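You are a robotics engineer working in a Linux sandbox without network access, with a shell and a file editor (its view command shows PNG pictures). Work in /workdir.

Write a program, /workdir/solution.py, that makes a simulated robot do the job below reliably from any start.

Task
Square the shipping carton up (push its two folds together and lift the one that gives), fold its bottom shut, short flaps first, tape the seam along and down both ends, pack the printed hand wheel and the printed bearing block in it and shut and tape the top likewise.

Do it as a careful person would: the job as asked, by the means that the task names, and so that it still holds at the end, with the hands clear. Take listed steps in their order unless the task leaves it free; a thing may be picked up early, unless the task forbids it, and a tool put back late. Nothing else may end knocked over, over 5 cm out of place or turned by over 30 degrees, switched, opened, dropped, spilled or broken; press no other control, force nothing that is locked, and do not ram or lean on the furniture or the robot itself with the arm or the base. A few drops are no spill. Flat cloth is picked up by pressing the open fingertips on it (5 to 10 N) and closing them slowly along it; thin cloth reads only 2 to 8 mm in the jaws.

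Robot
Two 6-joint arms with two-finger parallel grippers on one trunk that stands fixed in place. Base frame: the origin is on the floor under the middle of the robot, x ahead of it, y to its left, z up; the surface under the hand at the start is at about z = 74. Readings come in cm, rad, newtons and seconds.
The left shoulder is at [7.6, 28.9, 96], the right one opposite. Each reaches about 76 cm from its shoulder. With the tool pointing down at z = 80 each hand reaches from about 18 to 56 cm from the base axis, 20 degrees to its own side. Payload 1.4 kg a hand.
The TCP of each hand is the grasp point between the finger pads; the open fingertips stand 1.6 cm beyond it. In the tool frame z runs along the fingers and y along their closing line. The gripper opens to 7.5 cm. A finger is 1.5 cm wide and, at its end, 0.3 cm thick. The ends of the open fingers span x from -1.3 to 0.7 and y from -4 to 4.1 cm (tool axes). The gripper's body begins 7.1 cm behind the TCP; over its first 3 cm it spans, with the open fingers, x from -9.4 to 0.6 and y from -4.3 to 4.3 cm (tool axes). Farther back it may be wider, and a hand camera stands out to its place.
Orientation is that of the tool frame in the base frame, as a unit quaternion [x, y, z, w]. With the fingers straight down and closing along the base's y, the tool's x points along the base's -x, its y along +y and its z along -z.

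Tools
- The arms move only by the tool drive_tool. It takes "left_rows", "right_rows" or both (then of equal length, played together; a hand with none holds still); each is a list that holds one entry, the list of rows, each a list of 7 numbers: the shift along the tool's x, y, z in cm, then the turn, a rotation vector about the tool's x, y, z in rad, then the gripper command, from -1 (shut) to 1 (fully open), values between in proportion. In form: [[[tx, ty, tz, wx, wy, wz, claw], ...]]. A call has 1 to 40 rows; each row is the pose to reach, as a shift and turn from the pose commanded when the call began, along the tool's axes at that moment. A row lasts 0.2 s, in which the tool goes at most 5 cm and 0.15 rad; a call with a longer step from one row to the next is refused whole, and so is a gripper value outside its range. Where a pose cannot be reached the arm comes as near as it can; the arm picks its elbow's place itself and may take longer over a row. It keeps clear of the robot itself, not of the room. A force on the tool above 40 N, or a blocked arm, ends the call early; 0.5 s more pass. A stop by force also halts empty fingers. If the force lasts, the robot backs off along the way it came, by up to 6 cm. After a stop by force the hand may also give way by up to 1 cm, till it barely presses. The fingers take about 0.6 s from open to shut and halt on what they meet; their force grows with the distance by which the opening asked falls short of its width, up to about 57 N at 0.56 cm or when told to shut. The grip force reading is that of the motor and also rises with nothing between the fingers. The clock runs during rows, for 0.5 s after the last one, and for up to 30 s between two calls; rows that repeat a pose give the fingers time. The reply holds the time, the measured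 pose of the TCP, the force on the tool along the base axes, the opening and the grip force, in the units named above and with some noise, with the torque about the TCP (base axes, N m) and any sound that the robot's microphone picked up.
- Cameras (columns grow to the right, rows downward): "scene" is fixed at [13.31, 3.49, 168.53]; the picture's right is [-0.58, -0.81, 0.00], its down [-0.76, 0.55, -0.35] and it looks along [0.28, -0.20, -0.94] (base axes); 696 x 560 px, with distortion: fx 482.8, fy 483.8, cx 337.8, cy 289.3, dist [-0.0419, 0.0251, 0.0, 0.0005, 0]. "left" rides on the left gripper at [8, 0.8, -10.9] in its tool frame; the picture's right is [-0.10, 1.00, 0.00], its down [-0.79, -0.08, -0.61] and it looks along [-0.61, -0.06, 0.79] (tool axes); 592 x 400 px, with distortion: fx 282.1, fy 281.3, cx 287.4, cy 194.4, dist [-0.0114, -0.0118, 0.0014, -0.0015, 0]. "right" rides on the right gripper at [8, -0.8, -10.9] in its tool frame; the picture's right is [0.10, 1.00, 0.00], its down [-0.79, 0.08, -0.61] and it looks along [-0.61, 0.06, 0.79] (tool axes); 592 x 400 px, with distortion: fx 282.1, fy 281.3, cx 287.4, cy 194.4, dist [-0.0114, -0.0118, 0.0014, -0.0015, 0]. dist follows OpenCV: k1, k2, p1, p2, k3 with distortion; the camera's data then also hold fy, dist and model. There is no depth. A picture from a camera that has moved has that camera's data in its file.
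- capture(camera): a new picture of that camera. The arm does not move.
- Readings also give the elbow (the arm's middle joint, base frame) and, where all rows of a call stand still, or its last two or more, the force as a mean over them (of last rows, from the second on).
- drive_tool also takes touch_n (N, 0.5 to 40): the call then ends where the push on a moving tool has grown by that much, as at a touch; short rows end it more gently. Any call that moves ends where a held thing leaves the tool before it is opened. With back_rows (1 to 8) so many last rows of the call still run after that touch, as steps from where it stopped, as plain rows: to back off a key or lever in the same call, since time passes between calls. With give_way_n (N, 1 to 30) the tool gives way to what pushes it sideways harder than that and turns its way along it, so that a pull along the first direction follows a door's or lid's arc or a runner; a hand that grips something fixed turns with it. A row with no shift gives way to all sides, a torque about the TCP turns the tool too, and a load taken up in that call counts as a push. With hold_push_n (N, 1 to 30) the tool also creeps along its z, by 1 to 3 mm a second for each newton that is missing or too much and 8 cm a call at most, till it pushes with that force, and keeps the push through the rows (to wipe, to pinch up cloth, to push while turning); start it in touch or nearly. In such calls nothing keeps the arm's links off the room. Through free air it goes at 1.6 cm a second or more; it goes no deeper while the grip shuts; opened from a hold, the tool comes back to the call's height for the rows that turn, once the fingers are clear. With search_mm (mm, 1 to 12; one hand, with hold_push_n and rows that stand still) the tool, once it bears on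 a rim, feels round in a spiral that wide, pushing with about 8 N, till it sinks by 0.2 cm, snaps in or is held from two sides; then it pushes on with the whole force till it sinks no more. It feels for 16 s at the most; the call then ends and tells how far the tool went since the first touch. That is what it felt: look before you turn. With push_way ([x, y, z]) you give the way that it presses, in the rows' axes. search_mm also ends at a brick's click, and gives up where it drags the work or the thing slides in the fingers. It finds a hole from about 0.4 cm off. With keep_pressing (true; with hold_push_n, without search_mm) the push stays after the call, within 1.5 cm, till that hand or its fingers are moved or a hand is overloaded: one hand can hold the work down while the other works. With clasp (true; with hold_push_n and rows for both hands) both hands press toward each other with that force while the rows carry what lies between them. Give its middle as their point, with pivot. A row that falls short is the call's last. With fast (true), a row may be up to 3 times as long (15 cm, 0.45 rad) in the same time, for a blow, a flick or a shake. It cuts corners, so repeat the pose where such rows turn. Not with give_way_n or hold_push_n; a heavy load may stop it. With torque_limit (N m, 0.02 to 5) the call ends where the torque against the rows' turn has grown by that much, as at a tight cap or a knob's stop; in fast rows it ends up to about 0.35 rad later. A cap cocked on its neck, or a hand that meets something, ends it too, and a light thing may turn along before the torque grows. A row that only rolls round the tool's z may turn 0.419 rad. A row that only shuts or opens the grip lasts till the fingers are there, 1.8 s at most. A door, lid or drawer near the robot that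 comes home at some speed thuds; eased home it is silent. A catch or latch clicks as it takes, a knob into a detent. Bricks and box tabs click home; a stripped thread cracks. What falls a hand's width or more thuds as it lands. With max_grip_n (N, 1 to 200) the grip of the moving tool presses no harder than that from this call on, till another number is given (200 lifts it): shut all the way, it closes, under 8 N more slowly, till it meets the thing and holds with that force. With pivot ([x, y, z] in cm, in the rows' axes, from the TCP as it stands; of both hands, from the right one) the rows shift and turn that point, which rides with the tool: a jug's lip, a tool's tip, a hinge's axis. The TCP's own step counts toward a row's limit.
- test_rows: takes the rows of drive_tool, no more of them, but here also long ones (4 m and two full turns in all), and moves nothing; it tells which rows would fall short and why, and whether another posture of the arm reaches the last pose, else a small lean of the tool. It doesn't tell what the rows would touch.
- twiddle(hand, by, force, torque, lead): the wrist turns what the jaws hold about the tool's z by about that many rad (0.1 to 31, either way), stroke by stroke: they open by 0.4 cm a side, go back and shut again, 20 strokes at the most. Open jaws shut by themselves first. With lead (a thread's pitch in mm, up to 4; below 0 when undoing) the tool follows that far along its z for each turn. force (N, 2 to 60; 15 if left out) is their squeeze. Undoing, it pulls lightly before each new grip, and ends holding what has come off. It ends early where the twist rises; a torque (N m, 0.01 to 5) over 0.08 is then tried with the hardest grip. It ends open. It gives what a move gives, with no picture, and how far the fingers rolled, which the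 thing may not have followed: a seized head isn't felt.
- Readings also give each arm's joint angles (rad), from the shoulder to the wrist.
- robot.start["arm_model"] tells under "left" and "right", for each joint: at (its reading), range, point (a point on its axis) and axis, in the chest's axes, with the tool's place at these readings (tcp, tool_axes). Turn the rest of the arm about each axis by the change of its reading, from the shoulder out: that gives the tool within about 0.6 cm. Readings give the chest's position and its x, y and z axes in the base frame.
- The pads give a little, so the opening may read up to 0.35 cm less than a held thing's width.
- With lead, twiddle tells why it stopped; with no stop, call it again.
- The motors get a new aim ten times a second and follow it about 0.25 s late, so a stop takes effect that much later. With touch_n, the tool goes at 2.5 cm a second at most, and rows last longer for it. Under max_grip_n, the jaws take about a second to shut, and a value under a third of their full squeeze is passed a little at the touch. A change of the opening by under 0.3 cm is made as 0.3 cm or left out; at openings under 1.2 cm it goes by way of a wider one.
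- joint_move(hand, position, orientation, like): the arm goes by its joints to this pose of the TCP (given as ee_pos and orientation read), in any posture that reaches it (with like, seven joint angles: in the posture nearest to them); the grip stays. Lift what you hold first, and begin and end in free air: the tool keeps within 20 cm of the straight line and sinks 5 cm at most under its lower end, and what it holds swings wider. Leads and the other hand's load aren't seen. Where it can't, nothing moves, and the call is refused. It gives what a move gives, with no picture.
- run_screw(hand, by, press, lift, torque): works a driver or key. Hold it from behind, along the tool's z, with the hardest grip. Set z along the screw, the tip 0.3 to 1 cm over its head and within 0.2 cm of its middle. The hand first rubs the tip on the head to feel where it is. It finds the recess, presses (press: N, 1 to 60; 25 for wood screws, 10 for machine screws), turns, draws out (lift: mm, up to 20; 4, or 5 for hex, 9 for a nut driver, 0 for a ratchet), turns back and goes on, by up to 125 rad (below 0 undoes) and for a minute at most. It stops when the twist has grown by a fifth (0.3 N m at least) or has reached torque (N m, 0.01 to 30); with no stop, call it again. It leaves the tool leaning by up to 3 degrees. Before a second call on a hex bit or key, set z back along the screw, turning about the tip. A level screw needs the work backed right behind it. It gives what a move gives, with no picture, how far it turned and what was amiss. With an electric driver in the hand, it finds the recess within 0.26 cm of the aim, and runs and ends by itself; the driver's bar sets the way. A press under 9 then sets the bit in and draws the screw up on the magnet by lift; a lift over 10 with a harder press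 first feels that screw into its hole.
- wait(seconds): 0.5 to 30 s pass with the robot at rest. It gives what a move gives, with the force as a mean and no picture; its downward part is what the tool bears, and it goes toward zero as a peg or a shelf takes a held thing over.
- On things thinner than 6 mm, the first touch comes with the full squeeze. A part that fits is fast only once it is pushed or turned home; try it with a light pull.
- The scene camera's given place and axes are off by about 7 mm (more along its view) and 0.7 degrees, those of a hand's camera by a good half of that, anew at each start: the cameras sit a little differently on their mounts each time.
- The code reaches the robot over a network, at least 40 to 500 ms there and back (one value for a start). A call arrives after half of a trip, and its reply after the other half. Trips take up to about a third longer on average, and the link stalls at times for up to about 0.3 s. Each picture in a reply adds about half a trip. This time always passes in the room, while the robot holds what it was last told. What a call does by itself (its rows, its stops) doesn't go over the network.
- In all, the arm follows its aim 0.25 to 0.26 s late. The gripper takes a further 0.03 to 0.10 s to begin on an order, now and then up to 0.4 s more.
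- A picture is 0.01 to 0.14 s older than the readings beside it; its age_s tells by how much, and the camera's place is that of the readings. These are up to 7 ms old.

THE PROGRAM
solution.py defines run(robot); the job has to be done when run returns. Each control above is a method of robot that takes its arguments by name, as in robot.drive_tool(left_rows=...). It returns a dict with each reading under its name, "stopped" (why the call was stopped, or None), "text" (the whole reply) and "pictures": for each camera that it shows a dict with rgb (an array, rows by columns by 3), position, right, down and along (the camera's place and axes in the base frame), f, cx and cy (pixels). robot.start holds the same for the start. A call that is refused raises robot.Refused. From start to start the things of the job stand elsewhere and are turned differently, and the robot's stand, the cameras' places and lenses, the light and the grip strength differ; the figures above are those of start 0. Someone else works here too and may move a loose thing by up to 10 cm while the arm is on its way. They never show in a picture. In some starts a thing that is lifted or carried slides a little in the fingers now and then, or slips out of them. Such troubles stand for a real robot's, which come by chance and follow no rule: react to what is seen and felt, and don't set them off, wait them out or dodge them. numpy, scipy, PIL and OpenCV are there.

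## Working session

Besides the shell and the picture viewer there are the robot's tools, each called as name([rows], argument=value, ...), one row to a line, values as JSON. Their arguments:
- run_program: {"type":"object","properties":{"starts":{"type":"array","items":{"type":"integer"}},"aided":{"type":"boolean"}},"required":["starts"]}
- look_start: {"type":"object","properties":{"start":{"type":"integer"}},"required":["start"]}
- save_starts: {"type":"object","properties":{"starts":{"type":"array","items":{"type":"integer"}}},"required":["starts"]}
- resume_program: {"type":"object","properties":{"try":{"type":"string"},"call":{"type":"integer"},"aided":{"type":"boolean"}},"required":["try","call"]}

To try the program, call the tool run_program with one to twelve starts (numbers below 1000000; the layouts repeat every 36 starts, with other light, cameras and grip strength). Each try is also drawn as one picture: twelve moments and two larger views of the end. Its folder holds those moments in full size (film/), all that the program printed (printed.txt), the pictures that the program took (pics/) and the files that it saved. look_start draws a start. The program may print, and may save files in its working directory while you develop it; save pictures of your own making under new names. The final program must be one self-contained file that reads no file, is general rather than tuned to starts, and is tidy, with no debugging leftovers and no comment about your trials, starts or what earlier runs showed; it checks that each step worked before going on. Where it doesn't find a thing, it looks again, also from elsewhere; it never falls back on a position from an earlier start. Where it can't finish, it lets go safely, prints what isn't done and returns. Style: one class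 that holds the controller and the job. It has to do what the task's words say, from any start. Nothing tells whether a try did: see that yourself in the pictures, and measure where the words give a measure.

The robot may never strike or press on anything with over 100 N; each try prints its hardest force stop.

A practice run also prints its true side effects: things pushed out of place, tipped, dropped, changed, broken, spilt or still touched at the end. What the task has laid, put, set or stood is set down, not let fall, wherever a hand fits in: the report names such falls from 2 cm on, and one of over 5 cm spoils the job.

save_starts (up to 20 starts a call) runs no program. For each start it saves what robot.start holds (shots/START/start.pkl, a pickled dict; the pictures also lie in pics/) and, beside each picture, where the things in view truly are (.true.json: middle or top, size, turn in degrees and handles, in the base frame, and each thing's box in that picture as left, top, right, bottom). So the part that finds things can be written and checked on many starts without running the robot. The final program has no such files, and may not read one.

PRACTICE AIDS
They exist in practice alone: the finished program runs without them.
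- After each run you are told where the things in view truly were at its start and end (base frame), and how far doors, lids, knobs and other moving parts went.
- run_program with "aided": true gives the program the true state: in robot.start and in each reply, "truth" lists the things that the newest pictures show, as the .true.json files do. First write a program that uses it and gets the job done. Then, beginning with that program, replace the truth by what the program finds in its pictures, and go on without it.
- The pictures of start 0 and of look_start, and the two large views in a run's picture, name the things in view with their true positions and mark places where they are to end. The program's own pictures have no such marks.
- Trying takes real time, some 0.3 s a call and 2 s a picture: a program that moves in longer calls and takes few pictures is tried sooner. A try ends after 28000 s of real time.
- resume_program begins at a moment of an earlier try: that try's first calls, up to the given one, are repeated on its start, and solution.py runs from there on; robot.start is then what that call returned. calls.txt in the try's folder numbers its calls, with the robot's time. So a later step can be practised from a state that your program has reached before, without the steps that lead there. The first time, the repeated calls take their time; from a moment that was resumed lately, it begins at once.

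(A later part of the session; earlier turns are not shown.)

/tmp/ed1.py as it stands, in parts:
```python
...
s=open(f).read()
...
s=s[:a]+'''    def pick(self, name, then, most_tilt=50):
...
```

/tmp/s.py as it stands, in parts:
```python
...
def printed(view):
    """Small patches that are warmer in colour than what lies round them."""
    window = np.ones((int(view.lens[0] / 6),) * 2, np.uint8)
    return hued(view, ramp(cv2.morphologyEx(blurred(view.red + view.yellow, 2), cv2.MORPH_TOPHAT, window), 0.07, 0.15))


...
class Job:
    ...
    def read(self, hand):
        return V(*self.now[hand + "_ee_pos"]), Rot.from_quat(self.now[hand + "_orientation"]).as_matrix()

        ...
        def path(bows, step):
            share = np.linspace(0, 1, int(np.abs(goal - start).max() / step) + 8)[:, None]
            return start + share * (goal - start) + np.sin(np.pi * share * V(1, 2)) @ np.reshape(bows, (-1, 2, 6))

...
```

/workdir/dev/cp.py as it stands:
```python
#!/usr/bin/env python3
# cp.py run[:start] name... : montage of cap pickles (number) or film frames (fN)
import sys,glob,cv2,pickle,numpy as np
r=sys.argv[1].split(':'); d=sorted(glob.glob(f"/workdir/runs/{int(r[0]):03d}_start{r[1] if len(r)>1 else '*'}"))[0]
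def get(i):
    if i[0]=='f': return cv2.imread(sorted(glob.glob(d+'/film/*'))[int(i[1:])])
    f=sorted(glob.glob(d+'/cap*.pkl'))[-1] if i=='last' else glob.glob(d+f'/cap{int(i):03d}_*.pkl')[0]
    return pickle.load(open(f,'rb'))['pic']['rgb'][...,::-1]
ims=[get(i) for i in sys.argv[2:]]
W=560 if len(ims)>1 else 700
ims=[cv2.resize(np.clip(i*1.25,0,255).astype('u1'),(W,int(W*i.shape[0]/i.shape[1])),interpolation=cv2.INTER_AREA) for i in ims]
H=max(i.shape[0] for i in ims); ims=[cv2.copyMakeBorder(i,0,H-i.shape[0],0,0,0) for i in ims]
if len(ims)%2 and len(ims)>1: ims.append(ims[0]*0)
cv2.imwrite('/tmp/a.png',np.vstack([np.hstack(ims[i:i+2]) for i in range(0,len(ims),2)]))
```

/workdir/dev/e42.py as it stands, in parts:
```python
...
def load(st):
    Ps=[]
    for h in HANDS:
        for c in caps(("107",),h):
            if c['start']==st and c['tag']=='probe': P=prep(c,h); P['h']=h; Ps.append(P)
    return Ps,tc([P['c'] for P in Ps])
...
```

```bash
cd /workdir && python3 dev/cp.py 114:176 173 189 198 206 2>&1 | tail -1; python3 - <<'EOF'
import pickle
for n in ('189_scene','247_scene'):
    c=pickle.load(open('/workdir/runs/114_start176/cap%s.pkl'%n,'rb'))
    for k,v in c['truth'].items(): print(k,v)
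EOF
```

```text
shipping carton {'name': 'shipping carton', 'centre': [40.0, -14.6, 86.4], 'size': [21.0, 9.6, 0.4], 'yaw': -23.0, 'tilt': 90, 'foot_top_z': [81.6, 91.2]}
printed hand wheel {'name': 'printed hand wheel', 'centre': [31.5, 9.7, 75.5], 'size': [5.1, 5.1, 3.0], 'yaw': -87.0, 'tilt': 0, 'foot_top_z': [74.0, 77.0]}
printed bearing block {'name': 'printed bearing block', 'centre': [56.0, 11.5, 75.7], 'size': [7.2, 2.8, 3.4], 'yaw': 160.0, 'tilt': 0, 'foot_top_z': [74.0, 77.4]}
shipping carton right bottom flap {'name': 'shipping carton right bottom flap', 'centre': [49.6, -10.2, 90.5], 'handles': [[45.9, -11.1, 90.3]], 'moves': 'turns', 'axis': [-0.43, -0.9, 0.0], 'pivot': [53.1, -11.8, 90.8], 'now': 94.2, 'shut_open': [90.0, 0.0]}
shipping carton back bottom flap {'name': 'shipping carton back bottom flap', 'centre': [45.3, -3.5, 93.5], 'handles': [[47.5, -7.0, 95.3]], 'moves': 'turns', 'axis': [0.92, -0.39, 0.0], 'pivot': [46.6, -0.7, 91.2], 'now': 53.3, 'shut_open': [90.0, 0.0]}
shipping carton front bottom flap {'name': 'shipping carton front bottom flap', 'centre': [41.2, -11.8, 93.5], 'handles': [[39.0, -8.2, 95.3]], 'moves': 'turns', 'axis': [-0.92, 0.39, 0.0], 'pivot': [40.0, -14.6, 91.2], 'now': 53.3, 'shut_open': [90.0, 0.0]}
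shipping carton back wall {'name': 'shipping carton back wall', 'centre': [46.6, -0.7, 86.4], 'moves': 'turns', 'axis': [0.0, 0.0, 1.0], 'pivot': [56.1, -5.0, 86.4], 'now': 92.3, 'shut_open': [90.0, 0.0]}
shipping carton left bottom flap {'name': 'shipping carton left bottom flap', 'centre': [36.9, -5.0, 90.6], 'handles': [[40.6, -4.2, 90.4]], 'moves': 'turns', 'axis': [0.43, 0.9, 0.0], 'pivot': [33.4, -3.4, 90.8], 'now': 93.8, 'shut_open': [90.0, 0.0]}
shipping carton back top flap {'name': 'shipping carton back top flap', 'centre': [46.5, -0.7, 77.8], 'handles': [[46.5, -0.7, 74.8]], 'moves': 'turns', 'axis': [-0.92, 0.39, 0.0], 'pivot': [46.6, -0.7, 81.6], 'now': 0.6, 'shut_open': [90.0, 0.0]}
shipping carton right top flap {'name': 'shipping carton right top flap', 'centre': [53.1, -11.8, 78.2], 'handles': [[53.1, -11.8, 75.2]], 'moves': 'turns', 'axis': [0.43, 0.9, 0.0], 'pivot': [53.1, -11.8, 82.0], 'now': 0.1, 'shut_open': [90.0, 0.0]}
red tape gun {'name': 'red tape gun', 'centre': [71.2, -22.8, 81.4], 'size': [30.7, 12.5, 5.8], 'yaw': 125.0, 'tilt': 90, 'foot_top_z': [70.8, 92.0], 'handles': [[75.9, -29.7, 85.9]]}
carton leaflet {'name': 'carton leaflet', 'centre': [82.0, -16.4, 87.3], 'size': [42.0, 19.3, 26.5], 'yaw': -85.0, 'tilt': 0, 'foot_top_z': [74.0, 100.5]}
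shipping carton left wall {'name': 'shipping carton left wall', 'centre': [33.4, -3.4, 86.4], 'moves': 'turns', 'axis': [0.0, 0.0, 1.0], 'pivot': [36.8, 3.3, 86.4], 'now': 87.7, 'shut_open': [90.0, 0.0]}
shipping carton left top flap {'name': 'shipping carton left top flap', 'centre': [33.4, -3.4, 78.2], 'handles': [[33.4, -3.4, 75.2]], 'moves': 'turns', 'axis': [-0.43, -0.9, 0.0], 'pivot': [33.4, -3.4, 82.0], 'now': -0.4, 'shut_open': [90.0, 0.0]}
shipping carton front top flap {'name': 'shipping carton front top flap', 'centre': [40.0, -14.5, 77.8], 'handles': [[40.0, -14.5, 74.8]], 'moves': 'turns', 'axis': [0.92, -0.39, 0.0], 'pivot': [40.0, -14.6, 81.6], 'now': 0.8, 'shut_open': [90.0, 0.0]}
shipping carton {'name': 'shipping carton', 'centre': [40.0, -14.6, 86.4], 'size': [21.0, 9.6, 0.4], 'yaw': -23.0, 'tilt': 90, 'foot_top_z': [81.6, 91.2]}
printed hand wheel {'name': 'printed hand wheel', 'centre': [31.5, 9.7, 75.5], 'size': [5.1, 5.1, 3.0], 'yaw': -87.0, 'tilt': 0, 'foot_top_z': [74.0, 77.0]}
printed bearing block {'name': 'printed bearing block', 'centre': [56.0, 11.5, 75.7], 'size': [7.2, 2.8, 3.4], 'yaw': 160.0, 'tilt': 0, 'foot_top_z': [74.0, 77.4]}
shipping carton front bottom flap {'name': 'shipping carton front bottom flap', 'centre': [41.2, -11.8, 93.5], 'handles': [[39.0, -8.2, 95.3]], 'moves': 'turns', 'axis': [-0.92, 0.39, 0.0], 'pivot': [40.0, -14.6, 91.2], 'now': 53.3, 'shut_open': [90.0, 0.0]}
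shipping carton left bottom flap {'name': 'shipping carton left bottom flap', 'centre': [36.9, -5.0, 90.6], 'handles': [[40.6, -4.2, 90.4]], 'moves': 'turns', 'axis': [0.43, 0.9, 0.0], 'pivot': [33.4, -3.4, 90.8], 'now': 93.8, 'shut_open': [90.0, 0.0]}
shipping carton left wall {'name': 'shipping carton left wall', 'centre': [33.4, -3.4, 86.4], 'moves': 'turns', 'axis': [0.0, 0.0, 1.0], 'pivot': [36.8, 3.3, 86.4], 'now': 87.7, 'shut_open': [90.0, 0.0]}
shipping carton front top flap {'name': 'shipping carton front top flap', 'centre': [40.0, -14.5, 77.8], 'handles': [[40.0, -14.5, 74.8]], 'moves': 'turns', 'axis': [0.92, -0.39, 0.0], 'pivot': [40.0, -14.6, 81.6], 'now': 0.8, 'shut_open': [90.0, 0.0]}
shipping carton back bottom flap {'name': 'shipping carton back bottom flap', 'centre': [45.3, -3.5, 93.5], 'handles': [[47.5, -7.0, 95.3]], 'moves': 'turns', 'axis': [0.92, -0.39, 0.0], 'pivot': [46.6, -0.7, 91.2], 'now': 53.3, 'shut_open': [90.0, 0.0]}
shipping carton right bottom flap {'name': 'shipping carton right bottom flap', 'centre': [49.6, -10.2, 90.5], 'handles': [[45.9, -11.1, 90.3]], 'moves': 'turns', 'axis': [-0.43, -0.9, 0.0], 'pivot': [53.1, -11.8, 90.8], 'now': 94.2, 'shut_open': [90.0, 0.0]}
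shipping carton left top flap {'name': 'shipping carton left top flap', 'centre': [33.4, -3.4, 78.2], 'handles': [[33.4, -3.4, 75.2]], 'moves': 'turns', 'axis': [-0.43, -0.9, 0.0], 'pivot': [33.4, -3.4, 82.0], 'now': -0.4, 'shut_open': [90.0, 0.0]}
shipping carton back wall {'name': 'shipping carton back wall', 'centre': [46.6, -0.7, 86.4], 'moves': 'turns', 'axis': [0.0, 0.0, 1.0], 'pivot': [56.1, -5.0, 86.4], 'now': 92.3, 'shut_open': [90.0, 0.0]}
shipping carton right top flap {'name': 'shipping carton right top flap', 'centre': [53.1, -11.8, 78.2], 'handles': [[53.1, -11.8, 75.2]], 'moves': 'turns', 'axis': [0.43, 0.9, 0.0], 'pivot': [53.1, -11.8, 82.0], 'now': 0.1, 'shut_open': [90.0, 0.0]}
shipping carton back top flap {'name': 'shipping carton back top flap', 'centre': [46.5, -0.7, 77.8], 'handles': [[46.5, -0.7, 74.8]], 'moves': 'turns', 'axis': [-0.92, 0.39, 0.0], 'pivot': [46.6, -0.7, 81.6], 'now': 0.6, 'shut_open': [90.0, 0.0]}
```

View /tmp/a.png

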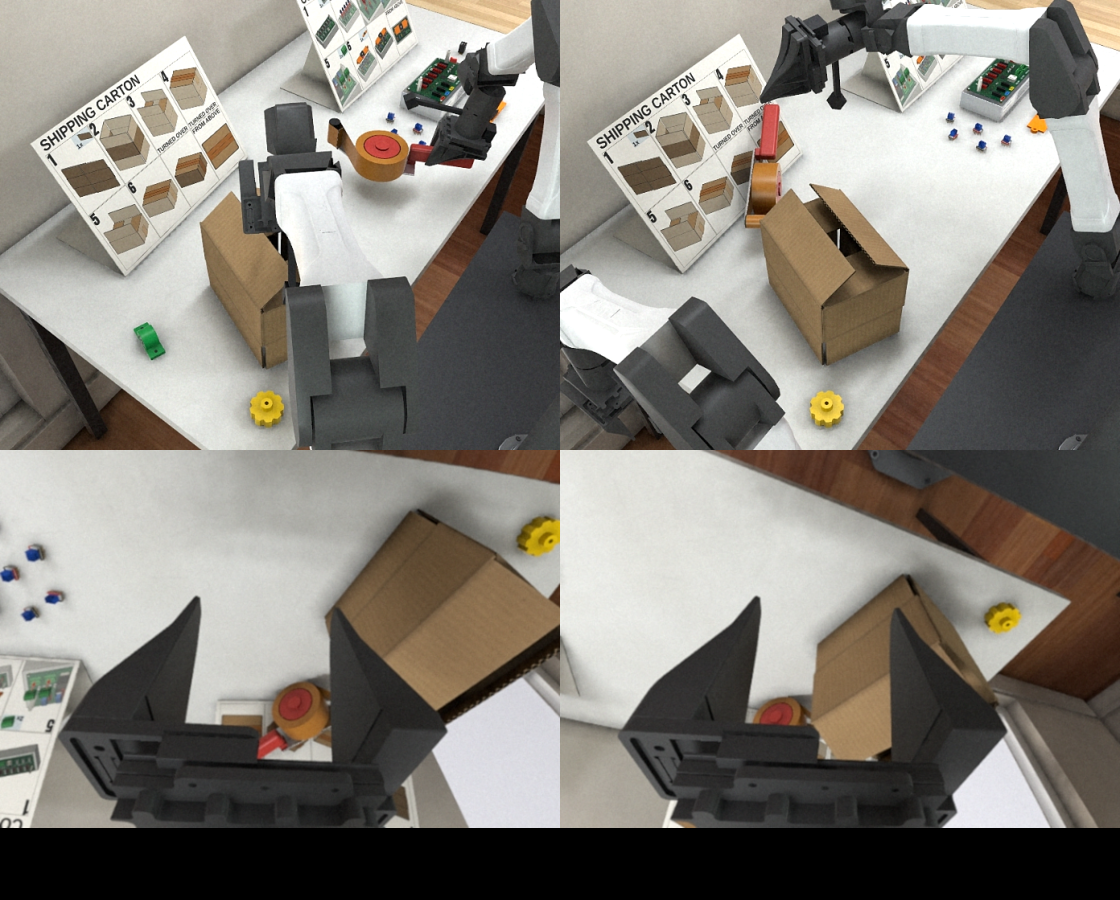

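```bash
cd /workdir && ls runs/114_start176 | grep -v pkl; cat > dev/e67.py <<'EOF'
import glob,re,pickle,os
n=0
for d in sorted(glob.glob('/workdir/runs/*_start*')):
    if int(os.path.basename(d)[:3])<85 or not os.path.exists(d+'/log.txt'): continue
    n+=1
    L=open(d+'/log.txt').read().split('\n')
    for l in L:
        m=re.search(r'# T\d+ (.*?) @(\d+): .*held thing left.*commanded (.*)',l)
        if m and re.search('tape|gun',m[1]):
            k=int(m[2]); g=None
            for f in sorted(glob.glob(d+'/cap*.pkl')):
                if int(re.search(r'cap(\d+)',f)[1])>k:
                    g=(pickle.load(open(f,'rb'))['truth'] or {}).get('red tape gun')
                    if g: break
            last=open(d+'/printed.txt').read().strip().split('\n')[-1][:60] if os.path.exists(d+'/printed.txt') else ''
            print(os.path.basename(d),m[1],k,m[3][-45:],g and (g['centre'],g['yaw'],g['tilt'],g['handles']),last)
print(n)
EOF
python3 dev/e67.py
```

```text
calls.txt
film
film.png
log.txt
pics
printed.txt
solution.py
104_start114 tape the bottom 162  tape>feel_for_carton>roll>roll ([70.4, -19.8, 76.7], -98.0, 176, [[73.5, -10.8, 76.1]]) Not done: could not lay the gun ready nor do what comes afte
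111_start137 tape the top 354  tape>travel ([39.4, -39.5, 76.9], 47.0, 0, [[34.3, -47.6, 76.9]]) Done: the carton is packed and taped.
112_start147 tape the bottom 162  tape>lift_gun ([40.2, -60.2, 76.9], 19.0, 0, [[32.0, -64.9, 76.9]]) Done: the carton is packed and taped.
114_start176 tape the bottom 183  tape>feel_for_carton>roll>roll ([71.2, -22.8, 81.4], 125.0, 90, [[75.9, -29.7, 85.9]]) Not done: could not tape the bottom nor do what comes after 
136
```

```bash
cd /workdir && python3 dev/tidy.py; cat dev/build.py; python3 dev/build.py final=1 && wc -l solution.py && diff -r src /tmp/src_120; cp -r src /tmp/src_121
```

```text
#!/usr/bin/env python3
# build.py [stop=name_part] [steps=n] [run=NN start=S call=N] [chunk=n] [exp=xN] [final=1]
import sys,glob,pickle,base64; sys.path.insert(0,'/workdir/dev')
def build(args):
    cfg={k:(int(v) if v.isdigit() else v) for k,v in (a.split('=') for a in args)}
    if 'run' in cfg:
        run=glob.glob(f"/workdir/runs/{cfg['run']:03d}_start{cfg.get('start','*')}")[0]
        cfg['state']=base64.b64encode(open(f"{run}/state{cfg['call']:03d}.pkl",'rb').read()).decode()
        print("resume",run.split('/')[-1],"call",cfg['call'])
    src="".join(open(f).read() for f in sorted(glob.glob('/workdir/src/[1-5]*.py'))).rstrip()+"\n"
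    if 'final' not in cfg: src+=f"CFG={cfg!r}\n"+open('/workdir/dev/devx.py').read()
    if 'exp' in cfg: src+="\n"+open(f"/workdir/dev/{cfg['exp']}.py").read()
    compile(src,'solution.py','exec'); return src
if __name__=="__main__": src=build(sys.argv[1:]); open('/workdir/solution.py','w').write(src)
2106 solution.py
diff -r src/1z_vision.py /tmp/src_120/1z_vision.py
271,275c271,274
<     framed = [merit(x, [(np.ones_like(view.open), bodies)]) for _, bodies in looks]
<     if name == "gun":  # a sheen may pale its roll, and only its handle tells how it is turned
<         whole = best / max(sum(framed), 2.5 * area(HANDLE), 30)
<         red_parts = merit(x, looks[:1]) / max(framed[0], 1.2 * area(HANDLE), 30)
<         share = min(max(whole, red_parts - 0.15), 1.6 * merit(x, [(looks[0][0], [HANDLE])]) / max(area(HANDLE), 30))
---
>     framed = merit(x, [(np.ones_like(view.open), bodies) for _, bodies in looks])
>     if name == "gun":  # only its handle tells how it is turned
>         share = min(best / max(framed, 2.5 * area(HANDLE), 30),
>                     1.6 * merit(x, [(looks[0][0], [HANDLE])]) / max(area(HANDLE), 30))
277c276
<         share = best / max(sum(framed), 0.4 * sum(area(body) for _, bodies in looks for body in bodies), 30)
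---
>         share = best / max(framed, 0.4 * sum(area(body) for _, bodies in looks for body in bodies), 30)
```

```bash
cd /workdir && python3 dev/build.py
```

```text
(no output)
```

run_program(starts=[305,312,313,314,315,316,317,318,319,320,321,322], aided=true)

```text
start 305: the program ran to its end; ended at 1226 s after 468 calls; force stops 0; side effects: none; picture: runs/121_start305/film.png
truly, at the start (base frame, cm): shipping carton middle [44.7, -24.8, 74.2], turned -83.0 degrees; printed hand wheel middle [38.3, 1.7, 75.5], turned 49.0 degrees; shipping carton inside top [40.6, -25.4, 81.8], turned -83.0 degrees; printed bearing block middle [54.2, 0.3, 75.7], turned 75.0 degrees; shipping carton left bottom flap middle [36.2, -22.9, 74.8], turned to 0.0 degrees (shut 90.0, open 0.0); shipping carton front bottom flap middle [36.2, -25.9, 74.2], turned to 0.0 degrees (shut 90.0, open 0.0); shipping carton back bottom flap middle [38.1, -40.8, 75.1], turned to 0.0 degrees (shut 90.0, open 0.0); shipping carton left wall middle [44.4, -21.9, 74.8], turned to 2.0 degrees (shut 90.0, open 0.0); shipping carton back wall middle [46.6, -39.7, 75.1], turned to 178.0 degrees (shut 90.0, open 0.0); shipping carton left top flap middle [52.5, -20.8, 74.8], turned to 0.0 degrees (shut 90.0, open 0.0); shipping carton front top flap middle [53.3, -23.8, 74.2], turned to 0.0 degrees (shut 90.0, open 0.0); shipping carton back top flap middle [55.2, -38.6, 75.1], turned to 0.0 degrees (shut 90.0, open 0.0); red tape gun middle [49.0, -60.4, 76.9], turned 13.0 degrees
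truly, at the end (base frame, cm): shipping carton middle [42.9, -14.9, 79.0], turned 163.0 degrees; printed hand wheel middle [46.1, -4.9, 75.9], turned -48.0 degrees; printed bearing block middle [48.2, -12.3, 76.4], turned -13.0 degrees; red tape gun middle [48.5, -60.7, 76.9], turned 13.0 degrees; stepper driver middle [41.5, -74.0, 75.1], turned 82.0 degrees; stepper driver middle [48.9, -74.0, 75.1], turned -5.0 degrees; stepper driver middle [45.2, -79.5, 75.1], turned -98.0 degrees; stepper driver middle [37.7, -79.5, 75.1], turned -90.0 degrees; stepper driver middle [52.7, -79.5, 75.1], turned 100.0 degrees; control unit middle [48.2, -96.0, 78.6], turned -90.0 degrees; control board leaflet middle [73.6, -96.0, 87.3], turned -90.0 degrees
truly, parts that move: shipping carton left bottom flap turns from 90 (shut) to 0 (open) degrees: 0 at the start, 0 to 159.4 on the way, 89.7 at the end; shipping carton front bottom flap turns from 90 (shut) to 0 (open) degrees: 0 at the start, -0.5 to 90.5 on the way, 90 at the end; shipping carton back bottom flap turns from 90 (shut) to 0 (open) degrees: 0 at the start, -6.3 to 90.4 on the way, 90 at the end; shipping carton left wall turns from 90 (shut) to 0 (open) degrees: 2 at the start, 2 to 135 on the way, 87.8 at the end; shipping carton back wall turns from 90 (shut) to 0 (open) degrees: 178 at the start, 45 to 178 on the way, 92.2 at the end; shipping carton left top flap turns from 90 (shut) to 0 (open) degrees: 0 at the start, -7.9 to 155.5 on the way, 94.4 at the end; shipping carton front top flap turns from 90 (shut) to 0 (open) degrees: 0 at the start, -0.2 to 90.5 on the way, 90.5 at the end; shipping carton back top flap turns from 90 (shut) to 0 (open) degrees: 0 at the start, -0.6 to 90.5 on the way,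 90.4 at the end
T9 tape the bottom @158: the gun was moved tape>take_gun>see_close
END None calls 468 t 1226 err [-0.5 -0.4]
Done: the carton is packed and taped.

start 312: the program ran to its end; ended at 160 s after 74 calls; force stops 0; side effects: none; picture: runs/121_start312/film.png
truly, at the start (base frame, cm): shipping carton middle [53.2, -15.5, 74.2], turned -90.0 degrees; printed hand wheel middle [51.7, 12.2, 75.5], turned -105.0 degrees; shipping carton inside top [49.0, -15.5, 81.8], turned -90.0 degrees; printed bearing block middle [68.2, -0.7, 75.7], turned 129.0 degrees; shipping carton right bottom flap middle [45.0, -33.5, 74.4], turned to -0.0 degrees (shut 90.0, open 0.0); shipping carton back bottom flap middle [44.6, -30.5, 75.1], turned to 0.0 degrees (shut 90.0, open 0.0); stepper driver middle [51.5, -69.0, 75.1], turned 82.0 degrees; red tape gun middle [56.6, -54.1, 76.9], turned 10.0 degrees; shipping carton back wall middle [53.2, -30.5, 75.1], turned to 178.0 degrees (shut 90.0, open 0.0); stepper driver middle [47.7, -74.5, 75.1], turned -90.0 degrees
truly, at the end (base frame, cm): shipping carton middle [53.2, -15.5, 74.2], turned -90.0 degrees; printed hand wheel middle [51.7, 12.2, 75.5], turned -105.0 degrees; shipping carton inside top [49.0, -15.5, 81.8], turned -90.0 degrees; printed bearing block middle [71.1, 0.9, 75.7], turned 118.0 degrees; shipping carton right bottom flap middle [45.0, -33.5, 74.4], turned to -0.0 degrees (shut 90.0, open 0.0); shipping carton back bottom flap middle [44.6, -30.5, 75.1], turned to 0.0 degrees (shut 90.0, open 0.0); stepper driver middle [51.5, -69.0, 75.1], turned 82.0 degrees; red tape gun middle [56.6, -54.1, 76.9], turned 10.0 degrees; shipping carton back wall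 middle [53.2, -30.5, 75.1], turned to 178.0 degrees (shut 90.0, open 0.0); stepper driver middle [58.9, -69.0, 75.1], turned -5.0 degrees
truly, parts that move: shipping carton right bottom flap turns from 90 (shut) to 0 (open) degrees: -0 at the start, -0 to -0 on the way, -0 at the end; shipping carton back bottom flap turns from 90 (shut) to 0 (open) degrees: 0 at the start, 0 to 0 on the way, 0 at the end; shipping carton back wall turns from 90 (shut) to 0 (open) degrees: 178 at the start, 178 to 178 on the way, 178 at the end; shipping carton left bottom flap turns from 90 (shut) to 0 (open) degrees: 0 at the start, 0 to 0 on the way, 0 at the end; shipping carton front bottom flap turns from 90 (shut) to 0 (open) degrees: 0 at the start, 0 to 0 on the way, 0 at the end; shipping carton left wall turns from 90 (shut) to 0 (open) degrees: 2 at the start, 2 to 2 on the way, 2 at the end; shipping carton left top flap turns from 90 (shut) to 0 (open) degrees: 0 at the start, 0 to 0 on the way, 0 at the end; shipping carton front top flap turns from 90 (shut) to 0 (open) degrees: 0 at the start, 0 to 0 on the way, 0 at the end
T1 open the flat carton @30: the fingers missed the block open_up>make_room>clear_away>store>pick
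T2 open the flat carton @40: the fingers missed the block open_up>make_room>clear_away>store>pick
T3 open the flat carton @45: the block is out of reach open_up>make_room>clear_away>store
T4 open the flat carton @47: the block is out of reach open_up>make_room>clear_away>store
T5 open the flat carton @49: the block is out of reach open_up>make_room>clear_away>store
T6 open the flat carton @51: the block is out of reach open_up>make_room>clear_away>store
T7 open the flat carton @53: the block is out of reach open_up>make_room>clear_away>store
T8 open the flat carton @55: the block is out of reach open_up>make_room>clear_away>store
T9 open the flat carton @57: the block is out of reach open_up>make_room>clear_away>store
T10 open the flat carton @59: the block is out of reach open_up>make_room>clear_away>store
T11 open the flat carton @61: the block is out of reach open_up>make_room>clear_away>store
T12 open the flat carton @63: the block is out of reach open_up>make_room>clear_away>store
T13 open the flat carton @65: the block is out of reach open_up>make_room>clear_away>store
T14 open the flat carton @67: the block is out of reach open_up>make_room>clear_away>store
T15 open the flat carton @69: the block is out of reach open_up>make_room>clear_away>store
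T16 open the flat carton @71: the block is out of reach open_up>make_room>clear_away>store
Not done: could not open the flat carton nor do what comes after it. Last trouble: the block is out of reach

start 313: the program ran to its end; ended at 1297 s after 522 calls; force stops 0; side effects: none; picture: runs/121_start313/film.png
truly, at the start (base frame, cm): shipping carton middle [42.5, -15.6, 74.2], turned -75.0 degrees; printed hand wheel middle [38.2, 5.2, 75.5], turned -135.0 degrees; shipping carton inside top [38.5, -16.7, 81.8], turned -75.0 degrees; printed bearing block middle [62.6, -6.3, 75.7], turned 27.0 degrees; shipping carton back bottom flap middle [38.1, -32.3, 75.1], turned to 0.0 degrees (shut 90.0, open 0.0); shipping carton front bottom flap middle [34.2, -17.8, 74.2], turned to 0.0 degrees (shut 90.0, open 0.0); shipping carton left bottom flap middle [33.8, -14.8, 74.8], turned to 0.0 degrees (shut 90.0, open 0.0); shipping carton back wall middle [46.4, -30.0, 75.1], turned to 178.0 degrees (shut 90.0, open 0.0); shipping carton left wall middle [41.7, -12.7, 74.8], turned to 2.0 degrees (shut 90.0, open 0.0); shipping carton back top flap middle [54.8, -27.8, 75.1], turned to 0.0 degrees (shut 90.0, open 0.0); shipping carton front top flap middle [50.9, -13.3, 74.2], turned to 0.0 degrees (shut 90.0, open 0.0); shipping carton left top flap middle [49.7, -10.5, 74.8], turned to 0.0 degrees (shut 90.0, open 0.0); red tape gun middle [57.0, -54.4, 76.9], turned -2.0 degrees
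truly, at the end (base frame, cm): shipping carton middle [49.4, 5.9, 79.0], turned -15.0 degrees; printed bearing block middle [41.7, 3.5, 76.4], turned 170.0 degrees; red tape gun middle [56.8, -54.2, 76.9], turned -2.0 degrees; stepper driver middle [46.5, -69.0, 75.1], turned 82.0 degrees; stepper driver middle [53.9, -69.0, 75.1], turned -5.0 degrees; stepper driver middle [50.2, -74.5, 75.1], turned -98.0 degrees; stepper driver middle [42.7, -74.5, 75.1], turned -90.0 degrees; stepper driver middle [57.7, -74.5, 75.1], turned 100.0 degrees; control unit middle [53.2, -91.0, 78.6], turned -90.0 degrees
truly, parts that move: shipping carton back bottom flap turns from 90 (shut) to 0 (open) degrees: 0 at the start, -5.4 to 90.6 on the way, 90 at the end; shipping carton front bottom flap turns from 90 (shut) to 0 (open) degrees: 0 at the start, -1 to 90.5 on the way, 90 at the end; shipping carton left bottom flap turns from 90 (shut) to 0 (open) degrees: 0 at the start, -0.2 to 158.3 on the way, 89.9 at the end; shipping carton back wall turns from 90 (shut) to 0 (open) degrees: 178 at the start, 45 to 178 on the way, 89.9 at the end; shipping carton left wall turns from 90 (shut) to 0 (open) degrees: 2 at the start, 2 to 135 on the way, 90.1 at the end; shipping carton back top flap turns from 90 (shut) to 0 (open) degrees: 0 at the start, -0.4 to 90.7 on the way, 90.5 at the end; shipping carton front top flap turns from 90 (shut) to 0 (open) degrees: 0 at the start, -0.7 to 90.7 on the way, 90.7 at the end; shipping carton left top flap turns from 90 (shut) to 0 (open) degrees: 0 at the start, -7.7 to 136.7 on the way, 94.5 at the end
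T10 tape the bottom @177: stopped in row 6 (right hand): the held thing left the tool; the commanded  tape>travel
END None calls 522 t 1297 err [-0.1 -0.1]
Done: the carton is packed and taped.

start 314: the program ran to its end; ended at 1189 s after 435 calls; force stops 0; side effects: none; picture: runs/121_start314/film.png
truly, at the start (base frame, cm): printed hand wheel middle [34.0, -5.9, 75.5], turned 69.0 degrees; shipping carton inside top [32.1, -24.6, 81.8], turned -71.0 degrees; printed bearing block middle [47.0, -1.5, 75.7], turned -5.0 degrees; shipping carton left bottom flap middle [27.3, -23.0, 74.8], turned to 0.0 degrees (shut 90.0, open 0.0); shipping carton front bottom flap middle [27.9, -26.0, 74.2], turned to 0.0 degrees (shut 90.0, open 0.0); shipping carton back bottom flap middle [32.7, -40.2, 75.1], turned to 0.0 degrees (shut 90.0, open 0.0); shipping carton left wall middle [35.1, -20.4, 74.8], turned to 2.0 degrees (shut 90.0, open 0.0); shipping carton back wall middle [40.9, -37.4, 75.1], turned to 178.0 degrees (shut 90.0, open 0.0); shipping carton left top flap middle [42.9, -17.7, 74.8], turned to 0.0 degrees (shut 90.0, open 0.0); shipping carton front top flap middle [44.2, -20.4, 74.2], turned to 0.0 degrees (shut 90.0, open 0.0); shipping carton back top flap middle [49.1, -34.6, 75.1], turned to 0.0 degrees (shut 90.0, open 0.0); red tape gun middle [46.1, -60.2, 76.9], turned 16.0 degrees
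truly, at the end (base frame, cm): shipping carton middle [47.3, 6.2, 79.0], turned -14.0 degrees; printed hand wheel middle [44.8, -4.4, 75.9], turned 174.0 degrees; shipping carton inside top [45.4, -1.2, 74.8], turned -14.0 degrees; red tape gun middle [47.0, -59.8, 76.9], turned 17.0 degrees; stepper driver middle [41.5, -74.0, 75.1], turned 82.0 degrees; stepper driver middle [48.9, -74.0, 75.1], turned -5.0 degrees; stepper driver middle [37.7, -79.5, 75.1], turned -90.0 degrees; stepper driver middle [45.2, -79.5, 75.1], turned -98.0 degrees; stepper driver middle [52.7, -79.5, 75.1], turned 100.0 degrees; control unit middle [48.2, -96.0, 78.6], turned -90.0 degrees
truly, parts that move: shipping carton left bottom flap turns from 90 (shut) to 0 (open) degrees: 0 at the start, -0.1 to 157.8 on the way, 89.7 at the end; shipping carton front bottom flap turns from 90 (shut) to 0 (open) degrees: 0 at the start, -1 to 90.6 on the way, 90 at the end; shipping carton back bottom flap turns from 90 (shut) to 0 (open) degrees: 0 at the start, -6.3 to 90.6 on the way, 90.1 at the end; shipping carton left wall turns from 90 (shut) to 0 (open) degrees: 2 at the start, 2 to 135 on the way, 88.2 at the end; shipping carton back wall turns from 90 (shut) to 0 (open) degrees: 178 at the start, 45 to 178 on the way, 91.8 at the end; shipping carton left top flap turns from 90 (shut) to 0 (open) degrees: 0 at the start, -7.6 to 154.3 on the way, 93.7 at the end; shipping carton front top flap turns from 90 (shut) to 0 (open) degrees: 0 at the start, -0.5 to 90.5 on the way, 90.5 at the end; shipping carton back top flap turns from 90 (shut) to 0 (open) degrees: 0 at the start, -0.9 to 90.4 on the way, 90.3 at the end
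END None calls 435 t 1188 err [-0.1  0.6]
Done: the carton is packed and taped.

start 315: the program ran to its end; ended at 1153 s after 446 calls; force stops 0; side effects: none; picture: runs/121_start315/film.png
truly, at the start (base frame, cm): shipping carton middle [43.2, -5.5, 74.2], turned -90.0 degrees; printed hand wheel middle [33.0, 9.2, 75.5], turned 38.0 degrees; shipping carton inside top [39.0, -5.5, 81.8], turned -90.0 degrees; printed bearing block middle [57.3, 16.7, 75.7], turned 49.0 degrees; shipping carton front bottom flap middle [34.6, -5.5, 74.2], turned to 0.0 degrees (shut 90.0, open 0.0); shipping carton left bottom flap middle [35.0, -2.5, 74.8], turned to 0.0 degrees (shut 90.0, open 0.0); shipping carton back bottom flap middle [34.6, -20.5, 75.1], turned to 0.0 degrees (shut 90.0, open 0.0); shipping carton left wall middle [43.2, -2.5, 74.8], turned to 2.0 degrees (shut 90.0, open 0.0); shipping carton back wall middle [43.2, -20.5, 75.1], turned to 178.0 degrees (shut 90.0, open 0.0); shipping carton left top flap middle [51.4, -2.5, 74.8], turned to 0.0 degrees (shut 90.0, open 0.0); shipping carton front top flap middle [51.8, -5.5, 74.2], turned to 0.0 degrees (shut 90.0, open 0.0); shipping carton back top flap middle [51.8, -20.5, 75.1], turned to 0.0 degrees (shut 90.0, open 0.0); red tape gun middle [46.6, -44.1, 76.9], turned 10.0 degrees
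truly, at the end (base frame, cm): shipping carton middle [46.4, 6.1, 79.0], turned -14.0 degrees; printed hand wheel middle [40.6, -3.2, 76.2], turned 175.0 degrees; red tape gun middle [46.3, -44.2, 76.9], turned 10.0 degrees; stepper driver middle [41.5, -59.0, 75.1], turned 82.0 degrees; stepper driver middle [48.9, -59.0, 75.1], turned -5.0 degrees; stepper driver middle [37.7, -64.5, 75.1], turned -90.0 degrees; stepper driver middle [45.2, -64.5, 75.1], turned -98.0 degrees; stepper driver middle [52.7, -64.5, 75.1], turned 100.0 degrees; control unit middle [48.2, -81.0, 78.6], turned -90.0 degrees; shipping carton back wall middle [43.2, -8.9, 79.0], turned to 92.1 degrees (shut 90.0, open 0.0); shipping carton back top flap middle [44.1, -5.2, 83.8], turned to 90.4 degrees (shut 90.0, open 0.0); shipping carton back bottom flap middle [44.1, -5.2, 74.2], turned to 90.0 degrees (shut 90.0, open 0.0)
truly, parts that move: shipping carton front bottom flap turns from 90 (shut) to 0 (open) degrees: 0 at the start, -0.6 to 90.5 on the way, 90.1 at the end; shipping carton left bottom flap turns from 90 (shut) to 0 (open) degrees: 0 at the start, -0.1 to 159 on the way, 89.9 at the end; shipping carton back bottom flap turns from 90 (shut) to 0 (open) degrees: 0 at the start, -6.1 to 90.5 on the way, 90 at the end; shipping carton left wall turns from 90 (shut) to 0 (open) degrees: 2 at the start, 2 to 135 on the way, 87.9 at the end; shipping carton back wall turns from 90 (shut) to 0 (open) degrees: 178 at the start, 45 to 178 on the way, 92.1 at the end; shipping carton left top flap turns from 90 (shut) to 0 (open) degrees: 0 at the start, -7.2 to 156.7 on the way, 95.1 at the end; shipping carton front top flap turns from 90 (shut) to 0 (open) degrees: 0 at the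 start, -0.2 to 90.5 on the way, 90.4 at the end; shipping carton back top flap turns from 90 (shut) to 0 (open) degrees: 0 at the start, -0.7 to 90.4 on the way, 90.4 at the end
END None calls 446 t 1153 err [-0.4 -0.2]
Done: the carton is packed and taped.

start 316: the program ran to its end; ended at 1215 s after 464 calls; force stops 0; side effects: none; picture: runs/121_start316/film.png
truly, at the start (base frame, cm): shipping carton middle [43.6, -7.3, 74.2], turned -70.0 degrees; printed hand wheel middle [64.6, 7.9, 75.5], turned 178.0 degrees; shipping carton inside top [39.7, -8.8, 81.8], turned -70.0 degrees; printed bearing block middle [41.4, 10.1, 75.7], turned 141.0 degrees; shipping carton front bottom flap middle [35.5, -10.2, 74.2], turned to 0.0 degrees (shut 90.0, open 0.0); shipping carton left bottom flap middle [34.9, -7.3, 74.8], turned to 0.0 degrees (shut 90.0, open 0.0); shipping carton back bottom flap middle [40.5, -24.4, 75.1], turned to 0.0 degrees (shut 90.0, open 0.0); shipping carton left wall middle [42.6, -4.5, 74.8], turned to 2.0 degrees (shut 90.0, open 0.0); shipping carton back wall middle [48.7, -21.5, 75.1], turned to 178.0 degrees (shut 90.0, open 0.0); shipping carton left top flap middle [50.4, -1.7, 74.8], turned to 0.0 degrees (shut 90.0, open 0.0); shipping carton front top flap middle [51.8, -4.4, 74.2], turned to 0.0 degrees (shut 90.0, open 0.0); shipping carton back top flap middle [56.8, -18.6, 75.1], turned to 0.0 degrees (shut 90.0, open 0.0); red tape gun middle [47.0, -44.8, 76.9], turned -3.0 degrees
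truly, at the end (base frame, cm): shipping carton middle [46.9, 6.4, 79.0], turned -14.0 degrees; printed hand wheel middle [40.6, -3.0, 76.2], turned -28.0 degrees; red tape gun middle [47.4, -44.1, 76.9], turned -2.0 degrees; stepper driver middle [41.5, -59.0, 75.1], turned 82.0 degrees; stepper driver middle [48.9, -59.0, 75.1], turned -5.0 degrees; stepper driver middle [37.7, -64.5, 75.1], turned -90.0 degrees; stepper driver middle [45.2, -64.5, 75.1], turned -98.0 degrees; stepper driver middle [52.7, -64.5, 75.1], turned 100.0 degrees; control unit middle [48.2, -81.0, 78.6], turned -90.0 degrees; fan mount middle [34.2, -81.0, 74.7], turned -90.0 degrees; shipping carton back wall middle [43.3, -8.6, 79.0], turned to 90.3 degrees (shut 90.0, open 0.0); shipping carton back top flap middle [44.2, -4.9, 83.8], turned to 90.5 degrees (shut 90.0, open 0.0); shipping carton right top flap middle [51.8, -2.7, 83.1], turned to 94.8 degrees (shut 90.0, open 0.0); shipping carton right wall middle [55.5, -3.6, 79.0], turned to 89.7 degrees (shut 90.0, open 0.0)
truly, parts that move: shipping carton front bottom flap turns from 90 (shut) to 0 (open) degrees: 0 at the start, -0.3 to 90.6 on the way, 90.1 at the end; shipping carton left bottom flap turns from 90 (shut) to 0 (open) degrees: 0 at the start, -0.2 to 157.5 on the way, 89.8 at the end; shipping carton back bottom flap turns from 90 (shut) to 0 (open) degrees: 0 at the start, -6 to 90.7 on the way, 90 at the end; shipping carton left wall turns from 90 (shut) to 0 (open) degrees: 2 at the start, 2 to 135 on the way, 89.7 at the end; shipping carton back wall turns from 90 (shut) to 0 (open) degrees: 178 at the start, 45 to 178 on the way, 90.3 at the end; shipping carton left top flap turns from 90 (shut) to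 0 (open) degrees: 0 at the start, -7 to 155.8 on the way, 95.5 at the end; shipping carton front top flap turns from 90 (shut) to 0 (open) degrees: 0 at the start, -1.4 to 90.7 on the way, 90.7 at the end; shipping carton back top flap turns from 90 (shut) to 0 (open) degrees: 0 at the start, -0.6 to 90.6 on the way, 90.5 at the end
END None calls 464 t 1215 err [0.3 0.3]
Done: the carton is packed and taped.

start 317: the program ran to its end; ended at 1173 s after 448 calls; force stops 0; side effects: none; picture: runs/121_start317/film.png
truly, at the start (base frame, cm): shipping carton middle [50.9, -6.0, 74.2], turned -104.0 degrees; printed hand wheel middle [31.8, 18.2, 75.5], turned -120.0 degrees; shipping carton inside top [46.8, -5.0, 81.8], turned -104.0 degrees; printed bearing block middle [42.9, 17.0, 75.7], turned 25.0 degrees; shipping carton back bottom flap middle [38.9, -18.4, 75.1], turned to 0.0 degrees (shut 90.0, open 0.0); shipping carton front bottom flap middle [42.6, -3.9, 74.2], turned to 0.0 degrees (shut 90.0, open 0.0); shipping carton left bottom flap middle [43.7, -1.1, 74.8], turned to 0.0 degrees (shut 90.0, open 0.0); shipping carton back wall middle [47.2, -20.5, 75.1], turned to 178.0 degrees (shut 90.0, open 0.0); shipping carton left wall middle [51.7, -3.1, 74.8], turned to 2.0 degrees (shut 90.0, open 0.0); shipping carton back top flap middle [55.6, -22.7, 75.1], turned to 0.0 degrees (shut 90.0, open 0.0); shipping carton front top flap middle [59.3, -8.1, 74.2], turned to 0.0 degrees (shut 90.0, open 0.0); shipping carton left top flap middle [59.6, -5.1, 74.8], turned to 0.0 degrees (shut 90.0, open 0.0); red tape gun middle [49.1, -43.0, 76.9], turned -1.0 degrees
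truly, at the end (base frame, cm): shipping carton middle [46.8, 6.3, 79.0], turned -14.0 degrees; printed hand wheel middle [40.9, -4.1, 76.2], turned 48.0 degrees; red tape gun middle [48.5, -42.5, 76.9], turned 0.0 degrees; stepper driver middle [41.5, -59.0, 75.1], turned 82.0 degrees; stepper driver middle [48.9, -59.0, 75.1], turned -5.0 degrees; stepper driver middle [45.2, -64.5, 75.1], turned -98.0 degrees; stepper driver middle [37.7, -64.5, 75.1], turned -90.0 degrees; stepper driver middle [52.7, -64.5, 75.1], turned 100.0 degrees; shipping carton back wall middle [43.4, -8.7, 79.0], turned to 91.2 degrees (shut 90.0, open 0.0); control unit middle [48.2, -81.0, 78.6], turned -90.0 degrees; shipping carton back top flap middle [44.4, -5.0, 83.8], turned to 90.6 degrees (shut 90.0, open 0.0); shipping carton back bottom flap middle [44.4, -5.0, 74.2], turned to 90.0 degrees (shut 90.0, open 0.0); shipping carton right top flap middle [51.8, -2.9, 82.9], turned to 97.1 degrees (shut 90.0, open 0.0); shipping carton right wall middle [55.5, -3.7, 79.0], turned to 88.8 degrees (shut 90.0, open 0.0); shipping carton left top flap middle [38.4, 0.5, 82.8], turned to 99.7 degrees (shut 90.0, open 0.0)
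truly, parts that move: shipping carton back bottom flap turns from 90 (shut) to 0 (open) degrees: 0 at the start, -5.4 to 90.7 on the way, 90 at the end; shipping carton front bottom flap turns from 90 (shut) to 0 (open) degrees: 0 at the start, -1 to 90.6 on the way, 90 at the end; shipping carton left bottom flap turns from 90 (shut) to 0 (open) degrees: 0 at the start, 0 to 158.2 on the way, 89.7 at the end; shipping carton back wall turns from 90 (shut) to 0 (open) degrees: 178 at the start, 45 to 178 on the way, 91.2 at the end; shipping carton left wall turns from 90 (shut) to 0 (open) degrees: 2 at the start, 2 to 135 on the way, 88.8 at the end; shipping carton back top flap turns from 90 (shut) to 0 (open) degrees: 0 at the start, -1.3 to 90.7 on the way, 90.6 at the end; shipping carton front top flap turns from 90 (shut) to 0 (open) degrees: 0 at the start, -0.2 to 90.8 on the way, 90.8 at the end; shipping carton left top flap turns from 90 (shut) to 0 (open) degrees: 0 at the start, -6.4 to 158 on the way, 99.7 at the end
END None calls 448 t 1173 err [-0.3  0.3]
Done: the carton is packed and taped.

start 318: the program ran to its end; ended at 1154 s after 441 calls; force stops 0; side effects: none; picture: runs/121_start318/film.png
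truly, at the start (base frame, cm): shipping carton middle [51.6, -14.7, 74.2], turned -103.0 degrees; printed hand wheel middle [47.4, 14.2, 75.5], turned 123.0 degrees; shipping carton inside top [47.5, -13.8, 81.8], turned -103.0 degrees; printed bearing block middle [41.1, 2.9, 75.7], turned 163.0 degrees; shipping carton back bottom flap middle [39.8, -27.4, 75.1], turned to 0.0 degrees (shut 90.0, open 0.0); shipping carton front bottom flap middle [43.2, -12.8, 74.2], turned to 0.0 degrees (shut 90.0, open 0.0); shipping carton back wall middle [48.2, -29.3, 75.1], turned to 178.0 degrees (shut 90.0, open 0.0); shipping carton left bottom flap middle [44.2, -9.9, 74.8], turned to 0.0 degrees (shut 90.0, open 0.0); shipping carton left wall middle [52.2, -11.8, 74.8], turned to 2.0 degrees (shut 90.0, open 0.0); shipping carton back top flap middle [56.6, -31.3, 75.1], turned to 0.0 degrees (shut 90.0, open 0.0); shipping carton front top flap middle [60.0, -16.6, 74.2], turned to 0.0 degrees (shut 90.0, open 0.0); shipping carton left top flap middle [60.3, -13.6, 74.8], turned to 0.0 degrees (shut 90.0, open 0.0)
truly, at the end (base frame, cm): shipping carton middle [50.2, 8.6, 79.0], turned -16.0 degrees; printed hand wheel middle [45.7, -0.7, 76.1], turned -77.0 degrees; shipping carton inside top [48.2, 1.2, 74.8], turned -16.0 degrees; printed bearing block middle [48.4, 4.5, 76.3], turned 164.0 degrees; red tape gun middle [59.9, -50.1, 76.9], turned -2.0 degrees; stepper driver middle [53.9, -64.0, 75.1], turned -5.0 degrees; stepper driver middle [46.5, -64.0, 75.1], turned 82.0 degrees; stepper driver middle [50.2, -69.5, 75.1], turned -98.0 degrees; stepper driver middle [57.7, -69.5, 75.1], turned 100.0 degrees; stepper driver middle [42.7, -69.5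, 75.1], turned -90.0 degrees; control unit middle [53.2, -86.0, 78.6], turned -90.0 degrees; fan mount middle [39.2, -86.0, 74.7], turned -90.0 degrees; control board leaflet middle [78.6, -86.0, 87.3], turned -90.0 degrees
truly, parts that move: shipping carton back bottom flap turns from 90 (shut) to 0 (open) degrees: 0 at the start, -4.9 to 90.7 on the way, 90 at the end; shipping carton front bottom flap turns from 90 (shut) to 0 (open) degrees: 0 at the start, -0.9 to 90.7 on the way, 90 at the end; shipping carton back wall turns from 90 (shut) to 0 (open) degrees: 178 at the start, 45 to 178 on the way, 91 at the end; shipping carton left bottom flap turns from 90 (shut) to 0 (open) degrees: 0 at the start, 0 to 157.9 on the way, 89.7 at the end; shipping carton left wall turns from 90 (shut) to 0 (open) degrees: 2 at the start, 2 to 135 on the way, 89 at the end; shipping carton back top flap turns from 90 (shut) to 0 (open) degrees: 0 at the start, -0.6 to 90.5 on the way, 90.4 at the end; shipping carton front top flap turns from 90 (shut) to 0 (open) degrees: 0 at the start, -0.4 to 90.6 on the way, 90.6 at the end; shipping carton left top flap turns from 90 (shut) to 0 (open) degrees: 0 at the start, -6.4 to 156 on the way, 95.7 at the end
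END None calls 441 t 1154 err [0.4 0.3]
Done: the carton is packed and taped.

start 319: the program ran to its end; ended at 1242 s after 492 calls; force stops 0; side effects: none; picture: runs/121_start319/film.png
truly, at the start (base frame, cm): shipping carton middle [40.9, -7.0, 74.2], turned -98.0 degrees; printed hand wheel middle [30.1, 15.7, 75.5], turned 6.0 degrees; shipping carton inside top [36.7, -6.4, 81.8], turned -98.0 degrees; printed bearing block middle [48.1, 8.0, 75.7], turned 161.0 degrees; shipping carton back wall middle [38.9, -21.8, 75.1], turned to 178.0 degrees (shut 90.0, open 0.0); shipping carton back bottom flap middle [30.3, -20.7, 75.1], turned to 0.0 degrees (shut 90.0, open 0.0); shipping carton back top flap middle [47.5, -23.0, 75.1], turned to 0.0 degrees (shut 90.0, open 0.0); shipping carton front bottom flap middle [32.3, -5.8, 74.2], turned to 0.0 degrees (shut 90.0, open 0.0); shipping carton left wall middle [41.3, -4.0, 74.8], turned to 2.0 degrees (shut 90.0, open 0.0); shipping carton left bottom flap middle [33.1, -2.9, 74.8], turned to 0.0 degrees (shut 90.0, open 0.0); shipping carton front top flap middle [49.5, -8.1, 74.2], turned to 0.0 degrees (shut 90.0, open 0.0); shipping carton left top flap middle [49.5, -5.1, 74.8], turned to 0.0 degrees (shut 90.0, open 0.0); red tape gun middle [41.6, -44.1, 76.9], turned 10.0 degrees; carton leaflet middle [71.6, -15.0, 87.3], turned -90.0 degrees
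truly, at the end (base frame, cm): shipping carton middle [42.3, 1.9, 79.0], turned -17.0 degrees; printed hand wheel middle [37.0, -7.5, 76.1], turned 169.0 degrees; red tape gun middle [41.5, -43.7, 76.9], turned 10.0 degrees; stepper driver middle [36.5, -59.0, 75.1], turned 82.0 degrees; stepper driver middle [43.9, -59.0, 75.1], turned -5.0 degrees; stepper driver middle [32.7, -64.5, 75.1], turned -90.0 degrees; stepper driver middle [40.2, -64.5, 75.1], turned -98.0 degrees; stepper driver middle [47.7, -64.5, 75.1], turned 100.0 degrees; shipping carton back wall middle [38.0, -12.8, 79.0], turned to 90.9 degrees (shut 90.0, open 0.0); control unit middle [43.2, -81.0, 78.6], turned -90.0 degrees; fan mount middle [29.2, -81.0, 74.7], turned -90.0 degrees; shipping carton back top flap middle [39.1, -9.2, 83.8], turned to 90.6 degrees (shut 90.0, open 0.0); shipping carton back bottom flap middle [39.1, -9.2, 74.2], turned to 90.0 degrees (shut 90.0, open 0.0); shipping carton right top flap middle [46.7, -7.5, 83.0], turned to 96.7 degrees (shut 90.0, open 0.0); shipping carton right wall middle [50.4, -8.6, 79.0], turned to 89.1 degrees (shut 90.0, open 0.0); shipping carton left top flap middle [33.6, -3.4, 82.8], turned to 100.0 degrees (shut 90.0, open 0.0)
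truly, parts that move: shipping carton back wall turns from 90 (shut) to 0 (open) degrees: 178 at the start, 45 to 178 on the way, 90.9 at the end; shipping carton back bottom flap turns from 90 (shut) to 0 (open) degrees: 0 at the start, -6 to 90.6 on the way, 90 at the end; shipping carton back top flap turns from 90 (shut) to 0 (open) degrees: 0 at the start, -1.2 to 90.7 on the way, 90.6 at the end; shipping carton front bottom flap turns from 90 (shut) to 0 (open) degrees: 0 at the start, -0.7 to 90.6 on the way, 90 at the end; shipping carton left wall turns from 90 (shut) to 0 (open) degrees: 2 at the start, 2 to 135 on the way, 89.1 at the end; shipping carton left bottom flap turns from 90 (shut) to 0 (open) degrees: 0 at the start, -0.1 to 158 on the way, 89.7 at the end; shipping carton front top flap turns from 90 (shut) to 0 (open) degrees: 0 at the start, -0.2 to 90.8 on the way, 90.8 at the end; shipping carton left top flap turns from 90 (shut) to 0 (open) degrees: 0 at the start, -6.7 to 157.8 on the way, 100 at the end
END None calls 492 t 1242 err [-0.2  0.2]
Done: the carton is packed and taped.

start 320: the program ran to its end; ended at 1267 s after 458 calls; force stops 0; side effects: none; picture: runs/121_start320/film.png
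truly, at the start (base frame, cm): printed hand wheel middle [37.0, 5.3, 75.5], turned -48.0 degrees; shipping carton inside top [46.3, -11.1, 81.8], turned -97.0 degrees; printed bearing block middle [57.7, 7.7, 75.7], turned -157.0 degrees; shipping carton back bottom flap middle [40.0, -25.4, 75.1], turned to 0.0 degrees (shut 90.0, open 0.0); shipping carton front bottom flap middle [41.9, -10.5, 74.2], turned to 0.0 degrees (shut 90.0, open 0.0); shipping carton left bottom flap middle [42.7, -7.6, 74.8], turned to 0.0 degrees (shut 90.0, open 0.0); shipping carton back wall middle [48.6, -26.5, 75.1], turned to 178.0 degrees (shut 90.0, open 0.0); shipping carton left wall middle [50.9, -8.6, 74.8], turned to 2.0 degrees (shut 90.0, open 0.0); shipping carton back top flap middle [57.1, -27.6, 75.1], turned to 0.0 degrees (shut 90.0, open 0.0); shipping carton front top flap middle [59.0, -12.7, 74.2], turned to 0.0 degrees (shut 90.0, open 0.0); shipping carton left top flap middle [59.0, -9.7, 74.8], turned to 0.0 degrees (shut 90.0, open 0.0); red tape gun middle [45.7, -51.1, 76.9], turned -12.0 degrees
truly, at the end (base frame, cm): shipping carton middle [46.3, 6.5, 79.0], turned -13.0 degrees; printed hand wheel middle [40.7, -3.3, 76.2], turned 55.0 degrees; red tape gun middle [45.3, -51.1, 76.9], turned -11.0 degrees; stepper driver middle [41.5, -64.0, 75.1], turned 82.0 degrees; stepper driver middle [48.9, -64.0, 75.1], turned -5.0 degrees; stepper driver middle [37.7, -69.5, 75.1], turned -90.0 degrees; stepper driver middle [45.2, -69.5, 75.1], turned -98.0 degrees; stepper driver middle [52.7, -69.5, 75.1], turned 100.0 degrees; control unit middle [48.2, -86.0, 78.6], turned -90.0 degrees; shipping carton back wall middle [43.4, -8.6, 79.0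], turned to 91.9 degrees (shut 90.0, open 0.0)
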